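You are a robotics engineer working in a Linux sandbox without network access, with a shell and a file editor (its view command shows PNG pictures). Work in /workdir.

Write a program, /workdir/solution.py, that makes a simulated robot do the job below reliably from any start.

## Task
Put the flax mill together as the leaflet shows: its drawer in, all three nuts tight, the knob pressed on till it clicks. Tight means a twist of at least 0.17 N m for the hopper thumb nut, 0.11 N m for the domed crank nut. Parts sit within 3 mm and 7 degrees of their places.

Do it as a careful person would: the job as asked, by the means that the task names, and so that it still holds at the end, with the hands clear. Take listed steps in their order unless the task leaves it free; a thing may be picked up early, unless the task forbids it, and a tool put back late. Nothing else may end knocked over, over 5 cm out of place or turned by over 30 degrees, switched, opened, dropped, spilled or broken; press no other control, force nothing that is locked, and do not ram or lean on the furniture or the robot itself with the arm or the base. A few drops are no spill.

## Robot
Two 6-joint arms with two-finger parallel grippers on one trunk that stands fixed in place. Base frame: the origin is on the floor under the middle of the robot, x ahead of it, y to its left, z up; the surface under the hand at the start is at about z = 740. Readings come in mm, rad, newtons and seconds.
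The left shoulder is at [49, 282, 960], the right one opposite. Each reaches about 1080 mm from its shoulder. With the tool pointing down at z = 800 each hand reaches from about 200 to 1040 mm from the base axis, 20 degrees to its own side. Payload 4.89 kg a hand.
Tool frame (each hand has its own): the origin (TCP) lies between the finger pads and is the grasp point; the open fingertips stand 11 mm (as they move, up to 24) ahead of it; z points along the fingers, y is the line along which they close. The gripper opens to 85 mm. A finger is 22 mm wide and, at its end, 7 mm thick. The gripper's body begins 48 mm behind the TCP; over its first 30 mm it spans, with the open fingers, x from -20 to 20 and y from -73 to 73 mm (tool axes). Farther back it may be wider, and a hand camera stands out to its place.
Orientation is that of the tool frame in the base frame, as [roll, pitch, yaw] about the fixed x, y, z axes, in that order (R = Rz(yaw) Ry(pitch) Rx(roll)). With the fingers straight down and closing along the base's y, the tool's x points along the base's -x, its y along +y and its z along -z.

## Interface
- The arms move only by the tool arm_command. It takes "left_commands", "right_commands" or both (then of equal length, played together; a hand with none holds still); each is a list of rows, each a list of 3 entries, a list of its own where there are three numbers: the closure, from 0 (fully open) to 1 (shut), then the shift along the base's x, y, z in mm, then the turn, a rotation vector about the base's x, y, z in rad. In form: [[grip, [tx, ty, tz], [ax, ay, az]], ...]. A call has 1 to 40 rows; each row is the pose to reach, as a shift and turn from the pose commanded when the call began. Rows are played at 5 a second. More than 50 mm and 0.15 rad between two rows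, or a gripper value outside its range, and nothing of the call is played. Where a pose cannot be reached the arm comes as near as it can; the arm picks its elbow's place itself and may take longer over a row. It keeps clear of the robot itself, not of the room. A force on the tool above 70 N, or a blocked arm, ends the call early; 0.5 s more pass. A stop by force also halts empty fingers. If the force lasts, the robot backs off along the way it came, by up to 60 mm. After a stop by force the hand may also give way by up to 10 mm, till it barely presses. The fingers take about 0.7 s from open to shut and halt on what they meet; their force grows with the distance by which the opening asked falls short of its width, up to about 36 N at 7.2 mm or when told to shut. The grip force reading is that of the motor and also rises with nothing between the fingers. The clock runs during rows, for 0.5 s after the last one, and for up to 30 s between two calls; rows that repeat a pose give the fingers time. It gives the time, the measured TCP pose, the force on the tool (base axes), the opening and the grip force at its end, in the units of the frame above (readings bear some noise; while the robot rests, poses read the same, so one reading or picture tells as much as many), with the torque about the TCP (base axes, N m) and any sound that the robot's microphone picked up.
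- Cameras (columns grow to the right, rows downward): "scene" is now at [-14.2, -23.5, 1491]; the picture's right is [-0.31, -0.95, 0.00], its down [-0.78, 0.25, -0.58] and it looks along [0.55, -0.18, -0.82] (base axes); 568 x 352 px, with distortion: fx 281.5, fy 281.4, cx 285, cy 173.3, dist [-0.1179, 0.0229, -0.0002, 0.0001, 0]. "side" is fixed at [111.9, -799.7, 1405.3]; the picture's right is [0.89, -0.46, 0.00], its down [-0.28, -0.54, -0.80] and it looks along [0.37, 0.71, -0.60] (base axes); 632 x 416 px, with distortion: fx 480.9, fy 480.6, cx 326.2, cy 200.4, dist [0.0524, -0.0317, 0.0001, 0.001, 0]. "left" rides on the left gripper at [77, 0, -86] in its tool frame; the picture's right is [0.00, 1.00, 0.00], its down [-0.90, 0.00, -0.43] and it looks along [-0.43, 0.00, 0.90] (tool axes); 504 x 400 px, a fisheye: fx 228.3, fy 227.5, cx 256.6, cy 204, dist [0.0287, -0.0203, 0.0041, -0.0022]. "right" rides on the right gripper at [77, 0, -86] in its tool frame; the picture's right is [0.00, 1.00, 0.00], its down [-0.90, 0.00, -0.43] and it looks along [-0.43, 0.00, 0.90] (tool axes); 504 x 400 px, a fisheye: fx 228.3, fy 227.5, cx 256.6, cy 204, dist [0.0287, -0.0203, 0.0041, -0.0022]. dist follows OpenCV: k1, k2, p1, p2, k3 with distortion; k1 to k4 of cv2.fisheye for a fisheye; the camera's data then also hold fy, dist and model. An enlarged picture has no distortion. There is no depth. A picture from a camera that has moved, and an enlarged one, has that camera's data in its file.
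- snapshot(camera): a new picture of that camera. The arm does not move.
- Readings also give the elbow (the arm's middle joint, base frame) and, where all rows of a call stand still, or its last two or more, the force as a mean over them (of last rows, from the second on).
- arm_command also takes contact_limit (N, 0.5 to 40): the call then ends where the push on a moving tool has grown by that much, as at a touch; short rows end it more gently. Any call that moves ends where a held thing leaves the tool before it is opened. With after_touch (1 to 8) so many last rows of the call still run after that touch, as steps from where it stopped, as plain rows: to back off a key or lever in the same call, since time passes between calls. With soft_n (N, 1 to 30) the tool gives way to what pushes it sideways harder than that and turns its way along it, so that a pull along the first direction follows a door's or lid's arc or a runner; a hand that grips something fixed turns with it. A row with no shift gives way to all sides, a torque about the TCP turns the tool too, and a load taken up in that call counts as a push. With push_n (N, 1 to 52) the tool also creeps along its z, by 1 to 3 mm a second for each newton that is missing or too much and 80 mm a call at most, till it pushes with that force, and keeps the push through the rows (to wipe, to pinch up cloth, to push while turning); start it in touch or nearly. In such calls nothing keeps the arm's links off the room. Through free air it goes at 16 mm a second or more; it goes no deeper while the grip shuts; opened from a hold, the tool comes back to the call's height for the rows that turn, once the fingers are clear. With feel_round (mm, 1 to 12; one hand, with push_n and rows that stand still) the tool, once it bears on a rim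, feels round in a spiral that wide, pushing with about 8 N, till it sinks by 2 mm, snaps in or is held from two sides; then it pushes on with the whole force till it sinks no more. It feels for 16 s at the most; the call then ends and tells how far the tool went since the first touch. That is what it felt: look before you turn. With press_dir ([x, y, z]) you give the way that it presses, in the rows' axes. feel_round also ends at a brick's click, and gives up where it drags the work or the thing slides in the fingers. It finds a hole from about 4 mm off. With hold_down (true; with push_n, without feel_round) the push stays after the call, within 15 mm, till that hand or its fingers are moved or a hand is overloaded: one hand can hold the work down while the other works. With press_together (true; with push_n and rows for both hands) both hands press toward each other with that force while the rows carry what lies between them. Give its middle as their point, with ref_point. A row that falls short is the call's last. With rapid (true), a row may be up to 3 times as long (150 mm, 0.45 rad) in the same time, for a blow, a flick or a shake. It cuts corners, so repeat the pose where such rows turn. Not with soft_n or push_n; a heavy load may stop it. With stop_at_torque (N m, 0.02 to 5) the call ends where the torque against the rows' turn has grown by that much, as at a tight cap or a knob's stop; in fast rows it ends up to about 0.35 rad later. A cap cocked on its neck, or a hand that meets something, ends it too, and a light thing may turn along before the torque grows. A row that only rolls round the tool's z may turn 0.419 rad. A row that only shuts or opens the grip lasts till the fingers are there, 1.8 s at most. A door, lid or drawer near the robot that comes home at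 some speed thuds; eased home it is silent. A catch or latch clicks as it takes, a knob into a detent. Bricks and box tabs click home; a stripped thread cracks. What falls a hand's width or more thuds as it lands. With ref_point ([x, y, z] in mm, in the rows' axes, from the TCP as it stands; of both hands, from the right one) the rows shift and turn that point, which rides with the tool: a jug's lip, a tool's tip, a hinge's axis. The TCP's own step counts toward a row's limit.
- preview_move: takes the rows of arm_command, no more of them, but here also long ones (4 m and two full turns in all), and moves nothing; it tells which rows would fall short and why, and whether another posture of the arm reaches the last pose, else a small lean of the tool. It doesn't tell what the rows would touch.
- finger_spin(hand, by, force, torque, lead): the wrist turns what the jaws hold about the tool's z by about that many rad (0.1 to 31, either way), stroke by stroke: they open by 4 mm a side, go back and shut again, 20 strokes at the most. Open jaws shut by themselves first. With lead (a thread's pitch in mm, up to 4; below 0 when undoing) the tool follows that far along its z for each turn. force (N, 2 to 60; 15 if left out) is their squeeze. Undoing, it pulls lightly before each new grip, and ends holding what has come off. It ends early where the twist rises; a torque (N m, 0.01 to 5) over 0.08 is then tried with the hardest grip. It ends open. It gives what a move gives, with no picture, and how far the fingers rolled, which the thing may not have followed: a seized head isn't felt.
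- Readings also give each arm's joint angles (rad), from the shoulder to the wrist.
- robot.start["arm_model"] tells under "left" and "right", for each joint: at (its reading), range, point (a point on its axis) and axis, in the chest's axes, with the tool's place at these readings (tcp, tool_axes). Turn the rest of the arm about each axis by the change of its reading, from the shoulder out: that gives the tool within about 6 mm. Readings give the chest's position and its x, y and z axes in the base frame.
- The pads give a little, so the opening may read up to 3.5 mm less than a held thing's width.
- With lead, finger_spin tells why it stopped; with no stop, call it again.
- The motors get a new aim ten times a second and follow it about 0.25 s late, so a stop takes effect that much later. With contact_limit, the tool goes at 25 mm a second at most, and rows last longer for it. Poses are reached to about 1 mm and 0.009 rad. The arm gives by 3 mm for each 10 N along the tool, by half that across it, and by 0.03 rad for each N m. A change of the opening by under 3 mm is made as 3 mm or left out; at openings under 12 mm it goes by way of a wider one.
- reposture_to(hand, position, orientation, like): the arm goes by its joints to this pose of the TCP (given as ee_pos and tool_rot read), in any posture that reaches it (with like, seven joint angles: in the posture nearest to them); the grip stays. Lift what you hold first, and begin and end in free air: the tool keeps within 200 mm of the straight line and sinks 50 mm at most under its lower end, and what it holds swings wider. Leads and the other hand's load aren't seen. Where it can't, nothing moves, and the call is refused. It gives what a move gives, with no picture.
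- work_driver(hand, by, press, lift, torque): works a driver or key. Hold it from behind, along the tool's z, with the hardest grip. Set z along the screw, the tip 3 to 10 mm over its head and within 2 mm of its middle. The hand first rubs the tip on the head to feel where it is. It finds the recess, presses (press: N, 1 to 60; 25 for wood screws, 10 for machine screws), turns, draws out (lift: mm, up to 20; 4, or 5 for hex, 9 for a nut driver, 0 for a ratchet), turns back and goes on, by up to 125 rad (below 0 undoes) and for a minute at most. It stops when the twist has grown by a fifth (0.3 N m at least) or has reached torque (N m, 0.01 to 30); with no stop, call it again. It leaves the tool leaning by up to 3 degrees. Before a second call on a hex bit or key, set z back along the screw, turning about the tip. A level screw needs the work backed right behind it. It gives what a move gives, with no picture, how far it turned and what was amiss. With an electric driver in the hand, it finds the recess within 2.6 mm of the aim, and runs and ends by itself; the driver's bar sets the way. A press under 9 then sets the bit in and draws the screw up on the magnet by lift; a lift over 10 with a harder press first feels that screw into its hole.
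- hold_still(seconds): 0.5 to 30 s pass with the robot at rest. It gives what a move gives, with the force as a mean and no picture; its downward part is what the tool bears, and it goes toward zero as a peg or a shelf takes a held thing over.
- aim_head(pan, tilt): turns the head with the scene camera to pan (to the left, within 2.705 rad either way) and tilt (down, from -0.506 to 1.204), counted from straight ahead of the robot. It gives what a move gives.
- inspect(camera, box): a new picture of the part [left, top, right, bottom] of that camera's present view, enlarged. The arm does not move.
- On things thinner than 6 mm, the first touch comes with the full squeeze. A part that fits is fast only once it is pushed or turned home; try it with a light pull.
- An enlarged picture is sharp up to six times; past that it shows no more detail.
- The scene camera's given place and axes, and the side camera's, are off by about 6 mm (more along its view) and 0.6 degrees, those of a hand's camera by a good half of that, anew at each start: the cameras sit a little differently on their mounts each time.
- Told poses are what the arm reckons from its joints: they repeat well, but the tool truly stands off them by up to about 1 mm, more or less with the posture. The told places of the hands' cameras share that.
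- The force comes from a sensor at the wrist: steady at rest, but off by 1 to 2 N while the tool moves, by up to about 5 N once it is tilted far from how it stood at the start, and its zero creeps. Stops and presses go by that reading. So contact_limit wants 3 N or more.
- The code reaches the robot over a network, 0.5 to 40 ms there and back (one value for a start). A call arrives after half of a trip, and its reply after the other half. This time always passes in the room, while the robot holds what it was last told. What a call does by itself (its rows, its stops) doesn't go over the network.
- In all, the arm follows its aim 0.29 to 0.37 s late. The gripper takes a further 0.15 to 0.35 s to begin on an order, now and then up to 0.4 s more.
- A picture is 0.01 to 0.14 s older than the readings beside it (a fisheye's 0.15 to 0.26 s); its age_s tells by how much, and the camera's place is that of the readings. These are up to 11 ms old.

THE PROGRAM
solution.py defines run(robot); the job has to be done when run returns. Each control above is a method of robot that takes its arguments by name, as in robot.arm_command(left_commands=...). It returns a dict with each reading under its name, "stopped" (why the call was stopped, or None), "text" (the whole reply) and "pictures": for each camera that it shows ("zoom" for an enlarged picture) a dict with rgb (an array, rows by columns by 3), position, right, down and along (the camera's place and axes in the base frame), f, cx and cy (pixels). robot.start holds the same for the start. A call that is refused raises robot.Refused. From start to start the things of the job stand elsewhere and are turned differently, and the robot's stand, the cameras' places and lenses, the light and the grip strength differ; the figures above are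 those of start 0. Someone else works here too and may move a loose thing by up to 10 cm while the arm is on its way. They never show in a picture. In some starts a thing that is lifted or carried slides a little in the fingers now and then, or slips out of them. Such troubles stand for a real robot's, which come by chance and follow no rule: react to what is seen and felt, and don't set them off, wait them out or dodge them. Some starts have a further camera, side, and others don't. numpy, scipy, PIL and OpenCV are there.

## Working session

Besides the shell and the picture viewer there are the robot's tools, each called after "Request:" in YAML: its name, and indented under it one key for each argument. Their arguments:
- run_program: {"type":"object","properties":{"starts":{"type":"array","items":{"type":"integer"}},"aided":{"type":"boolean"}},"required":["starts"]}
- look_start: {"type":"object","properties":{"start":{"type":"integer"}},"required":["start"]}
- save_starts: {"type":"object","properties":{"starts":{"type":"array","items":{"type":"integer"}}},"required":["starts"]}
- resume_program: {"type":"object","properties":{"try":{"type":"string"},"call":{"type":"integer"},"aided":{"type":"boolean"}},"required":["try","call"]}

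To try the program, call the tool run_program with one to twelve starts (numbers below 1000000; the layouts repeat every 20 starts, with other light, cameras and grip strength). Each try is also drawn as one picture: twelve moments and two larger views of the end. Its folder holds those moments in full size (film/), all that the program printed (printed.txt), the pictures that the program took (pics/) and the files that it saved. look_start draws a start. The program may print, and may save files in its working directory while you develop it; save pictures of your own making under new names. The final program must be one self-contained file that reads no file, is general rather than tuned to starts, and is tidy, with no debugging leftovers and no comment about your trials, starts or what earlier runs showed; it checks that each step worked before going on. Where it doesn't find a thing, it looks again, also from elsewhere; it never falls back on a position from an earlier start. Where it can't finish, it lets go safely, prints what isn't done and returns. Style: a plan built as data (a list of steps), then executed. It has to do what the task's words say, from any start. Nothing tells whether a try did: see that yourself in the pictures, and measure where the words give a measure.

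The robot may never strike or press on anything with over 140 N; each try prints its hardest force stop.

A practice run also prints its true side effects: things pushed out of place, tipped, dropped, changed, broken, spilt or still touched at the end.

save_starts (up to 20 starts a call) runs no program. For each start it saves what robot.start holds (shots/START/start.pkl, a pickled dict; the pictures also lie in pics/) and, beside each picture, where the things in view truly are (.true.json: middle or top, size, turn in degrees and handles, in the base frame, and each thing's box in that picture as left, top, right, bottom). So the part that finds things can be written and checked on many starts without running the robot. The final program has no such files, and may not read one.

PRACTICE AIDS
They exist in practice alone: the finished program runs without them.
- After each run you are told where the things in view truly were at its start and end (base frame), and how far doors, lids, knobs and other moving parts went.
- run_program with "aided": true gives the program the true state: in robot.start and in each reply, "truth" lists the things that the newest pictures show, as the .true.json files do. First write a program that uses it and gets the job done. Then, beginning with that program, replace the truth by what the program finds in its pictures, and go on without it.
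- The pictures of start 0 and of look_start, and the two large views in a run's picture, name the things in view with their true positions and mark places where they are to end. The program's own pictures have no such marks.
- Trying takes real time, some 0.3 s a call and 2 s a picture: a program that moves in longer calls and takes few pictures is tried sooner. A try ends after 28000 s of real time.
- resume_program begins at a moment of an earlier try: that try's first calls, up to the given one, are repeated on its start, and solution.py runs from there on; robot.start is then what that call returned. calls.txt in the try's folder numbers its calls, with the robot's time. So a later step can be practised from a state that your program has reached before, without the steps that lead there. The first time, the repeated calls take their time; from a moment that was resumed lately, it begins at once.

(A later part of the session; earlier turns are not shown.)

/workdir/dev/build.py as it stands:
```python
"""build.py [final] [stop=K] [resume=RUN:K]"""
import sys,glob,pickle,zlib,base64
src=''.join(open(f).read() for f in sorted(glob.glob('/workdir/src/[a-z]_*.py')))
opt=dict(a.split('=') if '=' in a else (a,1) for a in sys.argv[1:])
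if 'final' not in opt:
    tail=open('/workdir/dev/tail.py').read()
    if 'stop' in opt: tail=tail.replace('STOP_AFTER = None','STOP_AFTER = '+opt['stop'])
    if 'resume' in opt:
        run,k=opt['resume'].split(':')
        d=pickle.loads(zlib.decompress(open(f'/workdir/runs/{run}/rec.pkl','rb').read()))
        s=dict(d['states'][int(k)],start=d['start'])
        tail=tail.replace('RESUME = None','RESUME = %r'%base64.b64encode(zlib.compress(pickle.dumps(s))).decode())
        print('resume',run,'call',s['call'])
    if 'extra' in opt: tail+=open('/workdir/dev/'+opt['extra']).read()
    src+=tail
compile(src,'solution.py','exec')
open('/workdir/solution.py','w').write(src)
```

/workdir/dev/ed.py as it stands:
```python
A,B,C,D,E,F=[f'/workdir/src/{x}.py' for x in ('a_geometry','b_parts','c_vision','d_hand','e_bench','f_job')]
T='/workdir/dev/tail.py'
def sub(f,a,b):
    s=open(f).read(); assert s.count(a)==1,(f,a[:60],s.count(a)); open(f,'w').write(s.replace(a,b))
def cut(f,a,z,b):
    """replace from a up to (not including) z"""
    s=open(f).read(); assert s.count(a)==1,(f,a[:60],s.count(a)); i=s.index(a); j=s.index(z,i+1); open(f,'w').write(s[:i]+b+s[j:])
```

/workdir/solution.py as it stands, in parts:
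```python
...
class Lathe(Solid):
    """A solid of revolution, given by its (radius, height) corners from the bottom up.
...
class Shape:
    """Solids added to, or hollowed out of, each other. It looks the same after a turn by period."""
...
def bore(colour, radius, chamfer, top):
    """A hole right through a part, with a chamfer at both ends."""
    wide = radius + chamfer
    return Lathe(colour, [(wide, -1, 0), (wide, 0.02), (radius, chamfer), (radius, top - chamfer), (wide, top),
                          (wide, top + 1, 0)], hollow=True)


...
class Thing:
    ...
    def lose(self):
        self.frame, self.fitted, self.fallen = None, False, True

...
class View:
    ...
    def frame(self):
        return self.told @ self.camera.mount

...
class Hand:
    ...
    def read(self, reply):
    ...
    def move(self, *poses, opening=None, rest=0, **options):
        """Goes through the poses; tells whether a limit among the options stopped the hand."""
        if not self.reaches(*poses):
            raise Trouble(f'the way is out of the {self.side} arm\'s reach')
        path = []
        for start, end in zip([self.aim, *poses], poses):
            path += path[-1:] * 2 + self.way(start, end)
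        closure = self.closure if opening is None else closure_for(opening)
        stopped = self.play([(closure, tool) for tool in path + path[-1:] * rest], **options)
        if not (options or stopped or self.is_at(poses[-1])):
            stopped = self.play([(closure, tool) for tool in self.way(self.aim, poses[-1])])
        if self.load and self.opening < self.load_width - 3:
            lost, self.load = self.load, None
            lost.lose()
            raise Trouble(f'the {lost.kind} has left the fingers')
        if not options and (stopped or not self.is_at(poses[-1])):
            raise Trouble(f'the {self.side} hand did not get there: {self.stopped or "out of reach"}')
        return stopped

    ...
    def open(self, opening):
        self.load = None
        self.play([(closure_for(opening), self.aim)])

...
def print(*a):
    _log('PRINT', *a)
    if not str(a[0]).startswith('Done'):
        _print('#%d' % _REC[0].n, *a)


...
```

```bash
cd /workdir && cat src/c_vision.py
```

```text
# ---------------------------------------------------------------- seeing

# A colour is a region of (log red/green, log green/blue), counted from the table's: a line
# between two ends, and how far from that line it may stray.
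COLOURS = {
    'wood': ((0.15, 0.19), (0.26, 0.38), 0.05),
    'brass': ((0.15, 0.5), (0.3, 1.0), 0.1),
    'brown': ((0.2, 0.06), (0.42, 0.22), 0.05),
    'green': ((-0.12, 0.03), (-0.3, 0.11), 0.04),
    'steel': ((-0.02, -0.03), (0.03, 0.03), 0.05),
    'paper': ((0.0, 0.0), (0.07, 0.13), 0.06),
}
DIRECTIONS = 12


def chroma(colours):
    return -np.diff(colours, axis=-1)


def likeness(hues, colour):
    """From 0 to 1, how like a named colour the hues are."""
    a, b, stray = map(np.float32, COLOURS[colour])
    along = np.clip((hues - a) @ (b - a) / ((b - a) @ (b - a)), 0, 1)
    return np.exp(-0.5 * ((hues - a - along[..., None] * (b - a)) ** 2).sum(-1) / stray ** 2)


class Camera:
    """What is learnt of a hand's camera: how it truly sits on its mount, and its colour cast."""

    def __init__(self):
        self.mount, self.cast = np.eye(4), np.zeros(2, np.float32)


class View:
    """Enlarged pictures that a hand's camera took from one place, with what stood in its way."""

    def __init__(self, camera, pictures, hiders):
        first = pictures[0]
        axes = Rotation.from_matrix(np.stack([first['right'], first['down'], first['along']], 1))
        self.camera, self.pictures, self.hiders = camera, pictures, hiders
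        self.told = pose(first['position'], rot=axes.as_matrix())

    @property
    def frame(self):
        return self.told @ self.camera.mount

    @property
    def eye(self):
        return self.frame[:3, 3]

    def grain(self, point):
        """The size of a pixel at a point."""
        return max(apply(inv(self.frame), point)[2], 1.0) / np.median([p['f'] for p in self.pictures])

    def colours(self, points, step):
        """The log colours at a 2-D array of points about step apart, and which are in the pictures."""
        local = apply(inv(self.frame), points).astype(np.float32)
        rays = local[..., :2] / np.maximum(local[..., 2:], 1.0)
        total, weights = np.zeros(points.shape, np.float32), np.full(points.shape[:2], 1e-6, np.float32)
        for picture in self.pictures:
            size = np.float32(picture['rgb'].shape[1::-1])
            pixels = rays * np.float32(picture['f']) + np.float32([picture['cx'], picture['cy']])
            weight = np.clip(np.minimum(pixels, size - 1 - pixels).min(-1), 0, None) ** 2
            if weight.any():
                blur = max(1.0, round(step * picture['f'] / max(np.median(local[..., 2]), 1.0)) / 2)
                logs = cv2.GaussianBlur(np.log(picture['rgb'].astype(np.float32) + 12), (0, 0), blur)
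                seen = cv2.remap(logs, pixels, None, cv2.INTER_CUBIC, borderMode=cv2.BORDER_REPLICATE)
                total += seen * weight[..., None]
                weights += weight
        return total / weights[..., None], weights > 0.01

    def flattened(self, points, height):
        """Where points seem to lie on a level plane."""
        eye = self.eye
        return eye[:2] + (points[..., :2] - eye[:2]) * (eye[2] - height) / np.maximum(eye[2] - points[..., 2:], 20)

    def edges(self, shape, frame, others):
        """The points, tangents and solids of a shape's edges that nothing hides."""
        rows, owner = shape.edges(apply(inv(frame), self.eye))
        rows = carried(frame, rows)
        seen = visible(rows[:, 0], self.eye, [(shape, frame), *others, *self.hiders])
        return rows[seen, 0], rows[seen, 1], owner[seen]


class Chart:
    """A view drawn on a level plane, as from straight above: rows run along x, columns along y."""

    def __init__(self, view, low, high, height, step):
        self.view, self.low, self.height, self.step = view, np.array(low, float), height, step
        x, y = np.meshgrid(*[np.arange(a, b + step, step) for a, b in zip(low, high)], indexing='ij')
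        self.places = np.stack([x, y, 0 * x + height], -1)
        colours, covered = view.colours(self.places, step)
        self.known = cv2.erode(covered.astype(np.uint8), np.ones((7, 7))) > 0
        self.hues = chroma(colours) - view.camera.cast
        colours = cv2.GaussianBlur(colours, (0, 0), 0.7)
        dx, dy = cv2.Sobel(colours, -1, 0, 1) / 8, cv2.Sobel(colours, -1, 1, 0) / 8
        self.xx, self.xy, self.yy = [(a * b).sum(2) * self.known for a, b in ((dx, dx), (dx, dy), (dy, dy))]
        self.slope = np.sqrt(self.xx + self.yy)

    def cells(self, points):
        return np.round((self.view.flattened(points, self.height) - self.low) / self.step).astype(np.int32)

    def covered_by(self, bodies):
        """The cells in which (shape, pose) pairs show."""
        mask = np.zeros(self.known.shape, np.uint8)
        for shape, frame in bodies:
            for k in set(shape.owner):
                corners = self.cells(apply(frame, shape.points[shape.owner == k]))[:, ::-1]
                cv2.fillConvexPoly(mask, cv2.convexHull(corners), 1)
        return cv2.dilate(mask, np.ones((2 * max(2, round(4 / self.step)) + 1,) * 2)) > 0

    def evidence(self, colours):
        """For each colour and direction, how clearly each cell shows such an edge of that colour."""
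        a = np.arange(DIRECTIONS, dtype=np.float32)[:, None, None] * np.float32(pi / DIRECTIONS)
        across = np.sqrt(abs(self.xx * np.cos(a) ** 2 + self.xy * np.sin(2 * a) + self.yy * np.sin(a) ** 2))
        sharp = np.maximum(across - np.roll(across, DIRECTIONS // 2, 0), 0)
        sharp /= cv2.dilate(self.slope, np.ones((5, 5))) + 0.025
        span = np.ones((2 * max(2, int(1.2 / self.step)) + 1,) * 2)
        return np.stack([sharp * (0.15 + 0.85 * cv2.dilate(likeness(self.hues, c), span)) for c in colours])


def scan(views, shape, frames, reach, step, others=(), taken=()):
    """The best score, from 0 to 1, and pose among the frames shifted level by up to reach.

    The others may hide the shape; what the taken ones cover in a picture is no evidence."""
    n = int(np.ceil(reach / step))
    shifts = np.arange(-n, n + 1) * step
    colours = sorted({s.colour for s in shape.solids})
    colour_of = np.array([colours.index(s.colour) for s in shape.solids])
    totals = np.zeros((len(frames), len(shifts), len(shifts)), np.float32)
    counts = np.zeros_like(totals)
    height = apply(frames[0], shape.middle)[2]
    most = 0
    for view in views:
        edges = [view.edges(shape, frame, others) for frame in frames]
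        points = np.vstack([e[0] for e in edges])
        if not len(points):
            continue
        corners = np.array([[-1, -1, 0], [1, 1, 0]])[:, None] * (n + 6) * step
        flat = view.flattened(points + corners, height)
        chart = Chart(view, flat[0].min(0), flat[1].max(0), height, step)
        usable = chart.known & ~chart.covered_by([*taken, *view.hiders] if taken else [])
        if not usable.any():
            continue
        evidence = chart.evidence(colours) * usable
        most = max(most, len(points) / len(frames))
        for total, count, (points, tangents, owner) in zip(totals, counts, edges):
            run = view.flattened(points + 0.1 * tangents, height) - view.flattened(points, height)
            way = np.round(np.arctan2(run[:, 0], -run[:, 1]) * DIRECTIONS / pi).astype(int) % DIRECTIONS
            cells = chart.cells(points[:, None] + np.outer(shifts, [1, 1, 0]))
            rows, columns = cells[:, :, None, 0], cells[:, None, :, 1]
            total += evidence[colour_of[owner, None, None], way[:, None, None], rows, columns].sum(0)
            count += usable[rows, columns].sum(0)
    scores = totals / (np.maximum((counts + counts.mean(0)) / 2, 0.6 * most) + 0.1 * most + 3)
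    k, i, j = np.unravel_index(scores.argmax(), scores.shape)
    return float(scores[k, i, j]), shift(shifts[i], shifts[j]) @ frames[k]


def nearest_edges(view, points, normals, reach, step):
    """How far along its normal each point lies from an edge in the picture, and how sure that is."""
    t = np.arange(-np.ceil(reach / step) - 1.5, np.ceil(reach / step) + 1.6, 0.5) * step
    colours, covered = view.colours(points[:, None] + t[:, None] * normals[:, None], step)
    slope, t = norm(colours[:, 2:] - colours[:, :-2], axis=2), t[2:-2]
    before, here, after = slope[:, :-2], slope[:, 1:-1], slope[:, 2:]
    merit = (here > before) * (here >= after) * here / (here + 0.04) * np.exp(-1.4 * (t / reach) ** 2)
    best = np.arange(len(points)), merit.argmax(1)
    a, b, c = before[best], here[best], after[best]
    offset = t[best[1]] + step * np.clip(0.25 * (a - c) / np.minimum(a - 2 * b + c, -1e-9), -0.5, 0.5)
    return offset, (merit[best] > 0) * covered.all(1) * np.clip((b - 0.008) / (b + 0.04), 0, 1)


def nudge(amounts):
    return shift(*amounts[:3]) @ turn(*amounts[3:])


def refine(views, shape, frame, play, reaches, others=(), pivot=None, mount_play=np.zeros(6)):
    """The pose near a frame at which a shape's edges lie best on those in the pictures.

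    The plays tell how far the shape, and the camera on its mount, may shift along and turn about
    their axes; the shape's are those of the pivot, if given. The camera is corrected in place."""
    pivot = frame if pivot is None else pivot
    offside = inv(pivot) @ frame
    stiffness = np.diag(1 / (np.r_[play, mount_play] + 1e-6) ** 2)
    moved = np.zeros(12)
    for reach in reaches:
        rows = []
        for view in views:
            points, tangents, owner = view.edges(shape, frame, others)
            if len(points):
                grain = view.grain(points.mean(0))
                normals = unit(np.cross(tangents, points - view.eye))
                offset, sure = nearest_edges(view, points, normals, max(reach, 2 * grain), grain)
                effects = []
                for origin, sign in ((pivot, 1), (view.frame, -1)):
                    n = sign * normals @ origin[:3, :3]
                    effects += [n, np.cross(apply(inv(origin), points), n)]
                spread = np.full(len(points), max(0.35 * reach, 0.8 * grain))
                rows.append(np.column_stack(effects + [offset, sure * shape.trust[owner], spread]))
        if not rows:
            break
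        effect, (offset, sure, spread) = np.vstack(rows)[:, :12], np.vstack(rows)[:, 12:].T
        change = np.zeros(12)
        for _ in range(6):
            weighted = effect.T * sure / (1 + ((offset - effect @ change) / spread) ** 2) ** 2 / (3 * spread) ** 2
            change = np.linalg.solve(weighted @ effect + stiffness, weighted @ offset - stiffness @ moved)
        moved += change
        pivot = pivot @ nudge(change[:6])
        frame = pivot @ offside
        if np.any(mount_play):
            views[0].camera.mount = views[0].camera.mount @ nudge(change[6:])
    return frame


def match(views, shape, frame, reach, swing, others=(), taken=(), finest=None, pivot=None):
    """The score and pose of a shape within a level reach of a frame, and a swing about its middle or a pivot."""
    grain = finest or max(0.25, 1.2 * min(v.grain(frame[:3, 3]) for v in views))
    step = max(grain, shape.radius / 35, reach / 45)
    swing = min(swing, shape.period / 2)
    while True:
        angle = min(1.6 * step / shape.radius, 0.15)
        n = int(swing / angle + 0.5)
        frames = [turn_about(frame, a * angle, pivot or shape.middle) for a in range(-n, n + 1)]
        score, frame = scan(views, shape, frames, reach, step, others, taken)
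        if step <= grain and reach <= 4 * step:
            return score, frame
        reach, swing, step = 1.5 * step, min(swing, 1.2 * angle), max(step / 2.5, grain)


def best_of(found):
    """The best of some (score, pose) pairs."""
    return max(found, key=lambda pair: pair[0], default=(0, None))


def calibrate(views, shape, frame):
    """Corrects the mount of the views' camera on a shape that stands on the table; gives its pose."""
    camera, terms, seeming = views[0].camera, [], []
    low = min(views, key=lambda v: v.eye[2])
    rise = max(range(-12, 13, 4), key=lambda z: match([low], shape, shift(z=z) @ frame, 18, 0.05, finest=1.0)[0])
    camera.mount = camera.mount @ shift(*-rise * low.frame[2, :3])
    for view in views:
        seeming.append(match([view], shape, frame, 18, 0.05, finest=1.0)[1])
        top = apply(frame, [0, 0, shape.high[2]]) - view.eye
        axes, level = view.frame[:3, :3], np.c_[np.eye(2), -top[:2] / top[2]]
        terms.append(np.c_[20 * np.eye(2), -4 * level @ axes, -0.008 * level @ np.cross(axes.T, top).T])
    terms, offsets = np.vstack(terms), np.concatenate([(f - frame)[:2, 3] for f in seeming])
    answer = np.linalg.solve(terms.T @ terms + np.eye(8), terms.T @ offsets)
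    camera.mount = camera.mount @ nudge(np.r_[4 * answer[2:5], 0.008 * answer[5:]])
    frame = pose(frame[:3, 3] + np.r_[20 * answer[:2], 0], rot=seeming[0][:3, :3])
    return refine(views, shape, frame, (5, 5, 0, 0, 0, 0.05), (2.5, 2, 1.5, 1.5, 1, 1, 0.8, 0.6, 0.5, 0.4),
                  mount_play=(4, 4, 5, 0.01, 0.01, 0.01))


class Survey:
    """Views of the table from high up: where it is bare, and where a thing may lie."""

    LOW, HIGH, STEP = np.array([120.0, -720.0]), np.array([1000.0, 720.0]), 3.0

    def __init__(self, views):
        self.views = views
        self.charts = [Chart(v, self.LOW, self.HIGH, TABLE, self.STEP) for v in views]
        for chart in self.charts:
            chart.known &= ~chart.covered_by(chart.view.hiders)
        plain = np.any([c.known & (likeness(c.hues, 'steel') > 0.8) & (c.slope < 0.03) for c in self.charts], axis=0)
        plain = cv2.morphologyEx(plain.astype(np.uint8), cv2.MORPH_OPEN, np.ones((5, 5)))
        _, labels, sizes, _ = cv2.connectedComponentsWithStats(plain, connectivity=4)
        self.bare = labels == 1 + np.argmax(np.r_[sizes[1:, cv2.CC_STAT_AREA], 0])
        top = np.zeros(plain.shape, np.uint8)
        if self.bare.any():
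            cv2.fillConvexPoly(top, cv2.convexHull(cv2.findNonZero(self.bare.astype(np.uint8))), 1)
        self.inland = cv2.distanceTransform(np.pad(top, 1), cv2.DIST_L2, 5)[1:-1, 1:-1] * self.STEP

    def from_edge(self, points):
        """How far inside the table's edge points lie."""
        cells = np.round((points[..., :2] - self.LOW) / self.STEP).astype(int)
        cells = np.clip(cells, 0, np.array(self.inland.shape) - 1)
        return self.inland[cells[..., 0], cells[..., 1]]

    def spots(self, shape, taken, most):
        """The likeliest places of a shape's middle, going by its colour alone."""
        colour, found = shape.solids[0].colour, []
        for chart in self.charts:
            cue = likeness(chart.hues, colour) * (chart.known & (self.inland > 6) & ~chart.covered_by(taken))
            if colour == 'steel':
                cue *= np.clip(chart.slope / 0.05 - 0.5, 0, 1)
            cue = cv2.GaussianBlur(cue.astype(np.float32), (0, 0), 0.55 * shape.radius / self.STEP)
            eye = chart.view.eye
            for i, j in np.argwhere((cue == cv2.dilate(cue, np.ones((5, 5)))) & (cue > 0.06)):
                found.append((cue[i, j], eye + (chart.places[i, j] - eye) * (1 - shape.middle[2] / (eye[2] - TABLE))))
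        spots = []
        for _, place in sorted(found, key=lambda f: -f[0]):
            if all(norm(place - other) > 8 + 0.3 * shape.radius for other in spots):
                spots.append(place)
        return spots[:most]

    def nearest(self, place):
        """The views that look down on a place steeply enough, or else the steepest."""
        slant = [norm((v.eye - place)[:2]) / (v.eye - place)[2] for v in self.views]
        return [v for v, s in zip(self.views, slant) if s <= max(0.65, min(slant))]

    def test(self, thing, place, taken):
        """The score and pose of a thing with its middle near a place."""
        found = []
        for shape, laid in thing.postures:
            reach, swing = 8 + 0.4 * max(shape.radius, shape.high[2] / 2), pi * (shape.radius > 40 or thing.fallen)
            frame = shift(*place[:2] - shape.middle[:2], TABLE)
            score, frame = match(self.nearest(place), shape, frame, reach, swing, taken=taken)
            found.append((score, frame @ laid))
        return best_of(found)
```

```bash
cd /workdir/dev && python3 - <<'E'
from ed import *
sub(D,"            lost.lose()\n","            if not lost.fitted:\n                lost.lose()\n")
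E
python3 build.py final; cd ..; awk 'length>120{print FILENAME":"FNR": "length": "$0}' src/*.py; python3 -m pyflakes solution.py 2>&1 | head; python3 - <<'E'
import ast,re,collections
s=open('/workdir/solution.py').read()
t=ast.parse(s)
names=set()
for n in ast.walk(t):
    if isinstance(n,(ast.FunctionDef,ast.ClassDef)): names.add(n.name)
    if isinstance(n,ast.Name) and isinstance(n.ctx,ast.Store): names.add(n.id)
    if isinstance(n,ast.Attribute) and isinstance(n.ctx,ast.Store): names.add(n.attr)
    if isinstance(n,ast.alias): names.add((n.asname or n.name))
    if isinstance(n,ast.arg): names.add(n.arg)
for k in sorted(names):
    if len(re.findall(r'\b'+k+r'\b',s))<2: print('once:',k)
# unused locals per function
for f in ast.walk(t):
    if isinstance(f,ast.FunctionDef):
        st={n.id for n in ast.walk(f) if isinstance(n,ast.Name) and isinstance(n.ctx,ast.Store)}|{a.arg for a in f.args.args}
        ld={n.id for n in ast.walk(f) if isinstance(n,ast.Name) and isinstance(n.ctx,ast.Load)}
        u=st-ld-{'_','self'}
        if u: print(f.name,u)
attrs_st={n.attr for n in ast.walk(t) if isinstance(n,ast.Attribute) and isinstance(n.ctx,ast.Store)}
attrs_ld={n.attr for n in ast.walk(t) if isinstance(n,ast.Attribute) and isinstance(n.ctx,ast.Load)}
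print(attrs_st-attrs_ld)
E
```

```text
src/b_parts.py:50: 124:         Lathe('green', [(22.8, -1, 0), (22.8, 0.32), (22.8, 10, 0), (26.5, 16, 0), (26.5, 52), (26.5, 53, 0)], hollow=True),
src/b_parts.py:73: 121:     'collar': Shape(Lathe('steel', [(12.7, 0), (12.9, 1, 0), (12.9, 10, 0), (12.7, 11)]), bore('steel', 5.42, 0.84, 11)),
src/e_bench.py:316: 121:                 found.append((weight * (1 + 0.15 * frame[:2, 2] @ thing.frame[:2, 2]) * np.sqrt(np.prod(scores)), frame))
python3.13: No module named pyflakes
scan {'total', 'count'}
outline {'eye'}
taker {'thing'}
set()
```

```bash
cd /workdir/dev && python3 - <<'E'
from ed import *
sub(B,"(26.5, 52), (26.5, 53, 0)], hollow=True),","(26.5, 52), (26.5, 53, 0)],\n              hollow=True),")
sub(B,"    'collar': Shape(Lathe('steel', [(12.7, 0), (12.9, 1, 0), (12.9, 10, 0), (12.7, 11)]), bore('steel', 5.42, 0.84, 11)),","    'collar': Shape(\n        Lathe('steel', [(12.7, 0), (12.9, 1, 0), (12.9, 10, 0), (12.7, 11)]),\n        bore('steel', 5.42, 0.84, 11)),")
sub(E,"                found.append((weight * (1 + 0.15 * frame[:2, 2] @ thing.frame[:2, 2]) * np.sqrt(np.prod(scores)), frame))","                as_thought = 1 + 0.15 * frame[:2, 2] @ thing.frame[:2, 2]\n                found.append((weight * as_thought * np.sqrt(np.prod(scores)), frame))")
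E
python3 build.py final; cd ..; rm -rf src_v9b; cp -r src src_v9b; awk 'length>120' solution.py; grep -n "truth\|open(\|pickle\|run 0\|start [0-9]" solution.py | grep -v "hand.open\|def open"; wc solution.py; md5sum solution.py
```

```text
  2096  12289 101863 solution.py
33a7fd34be5a311ed0d3c4e4703bc224  solution.py
```

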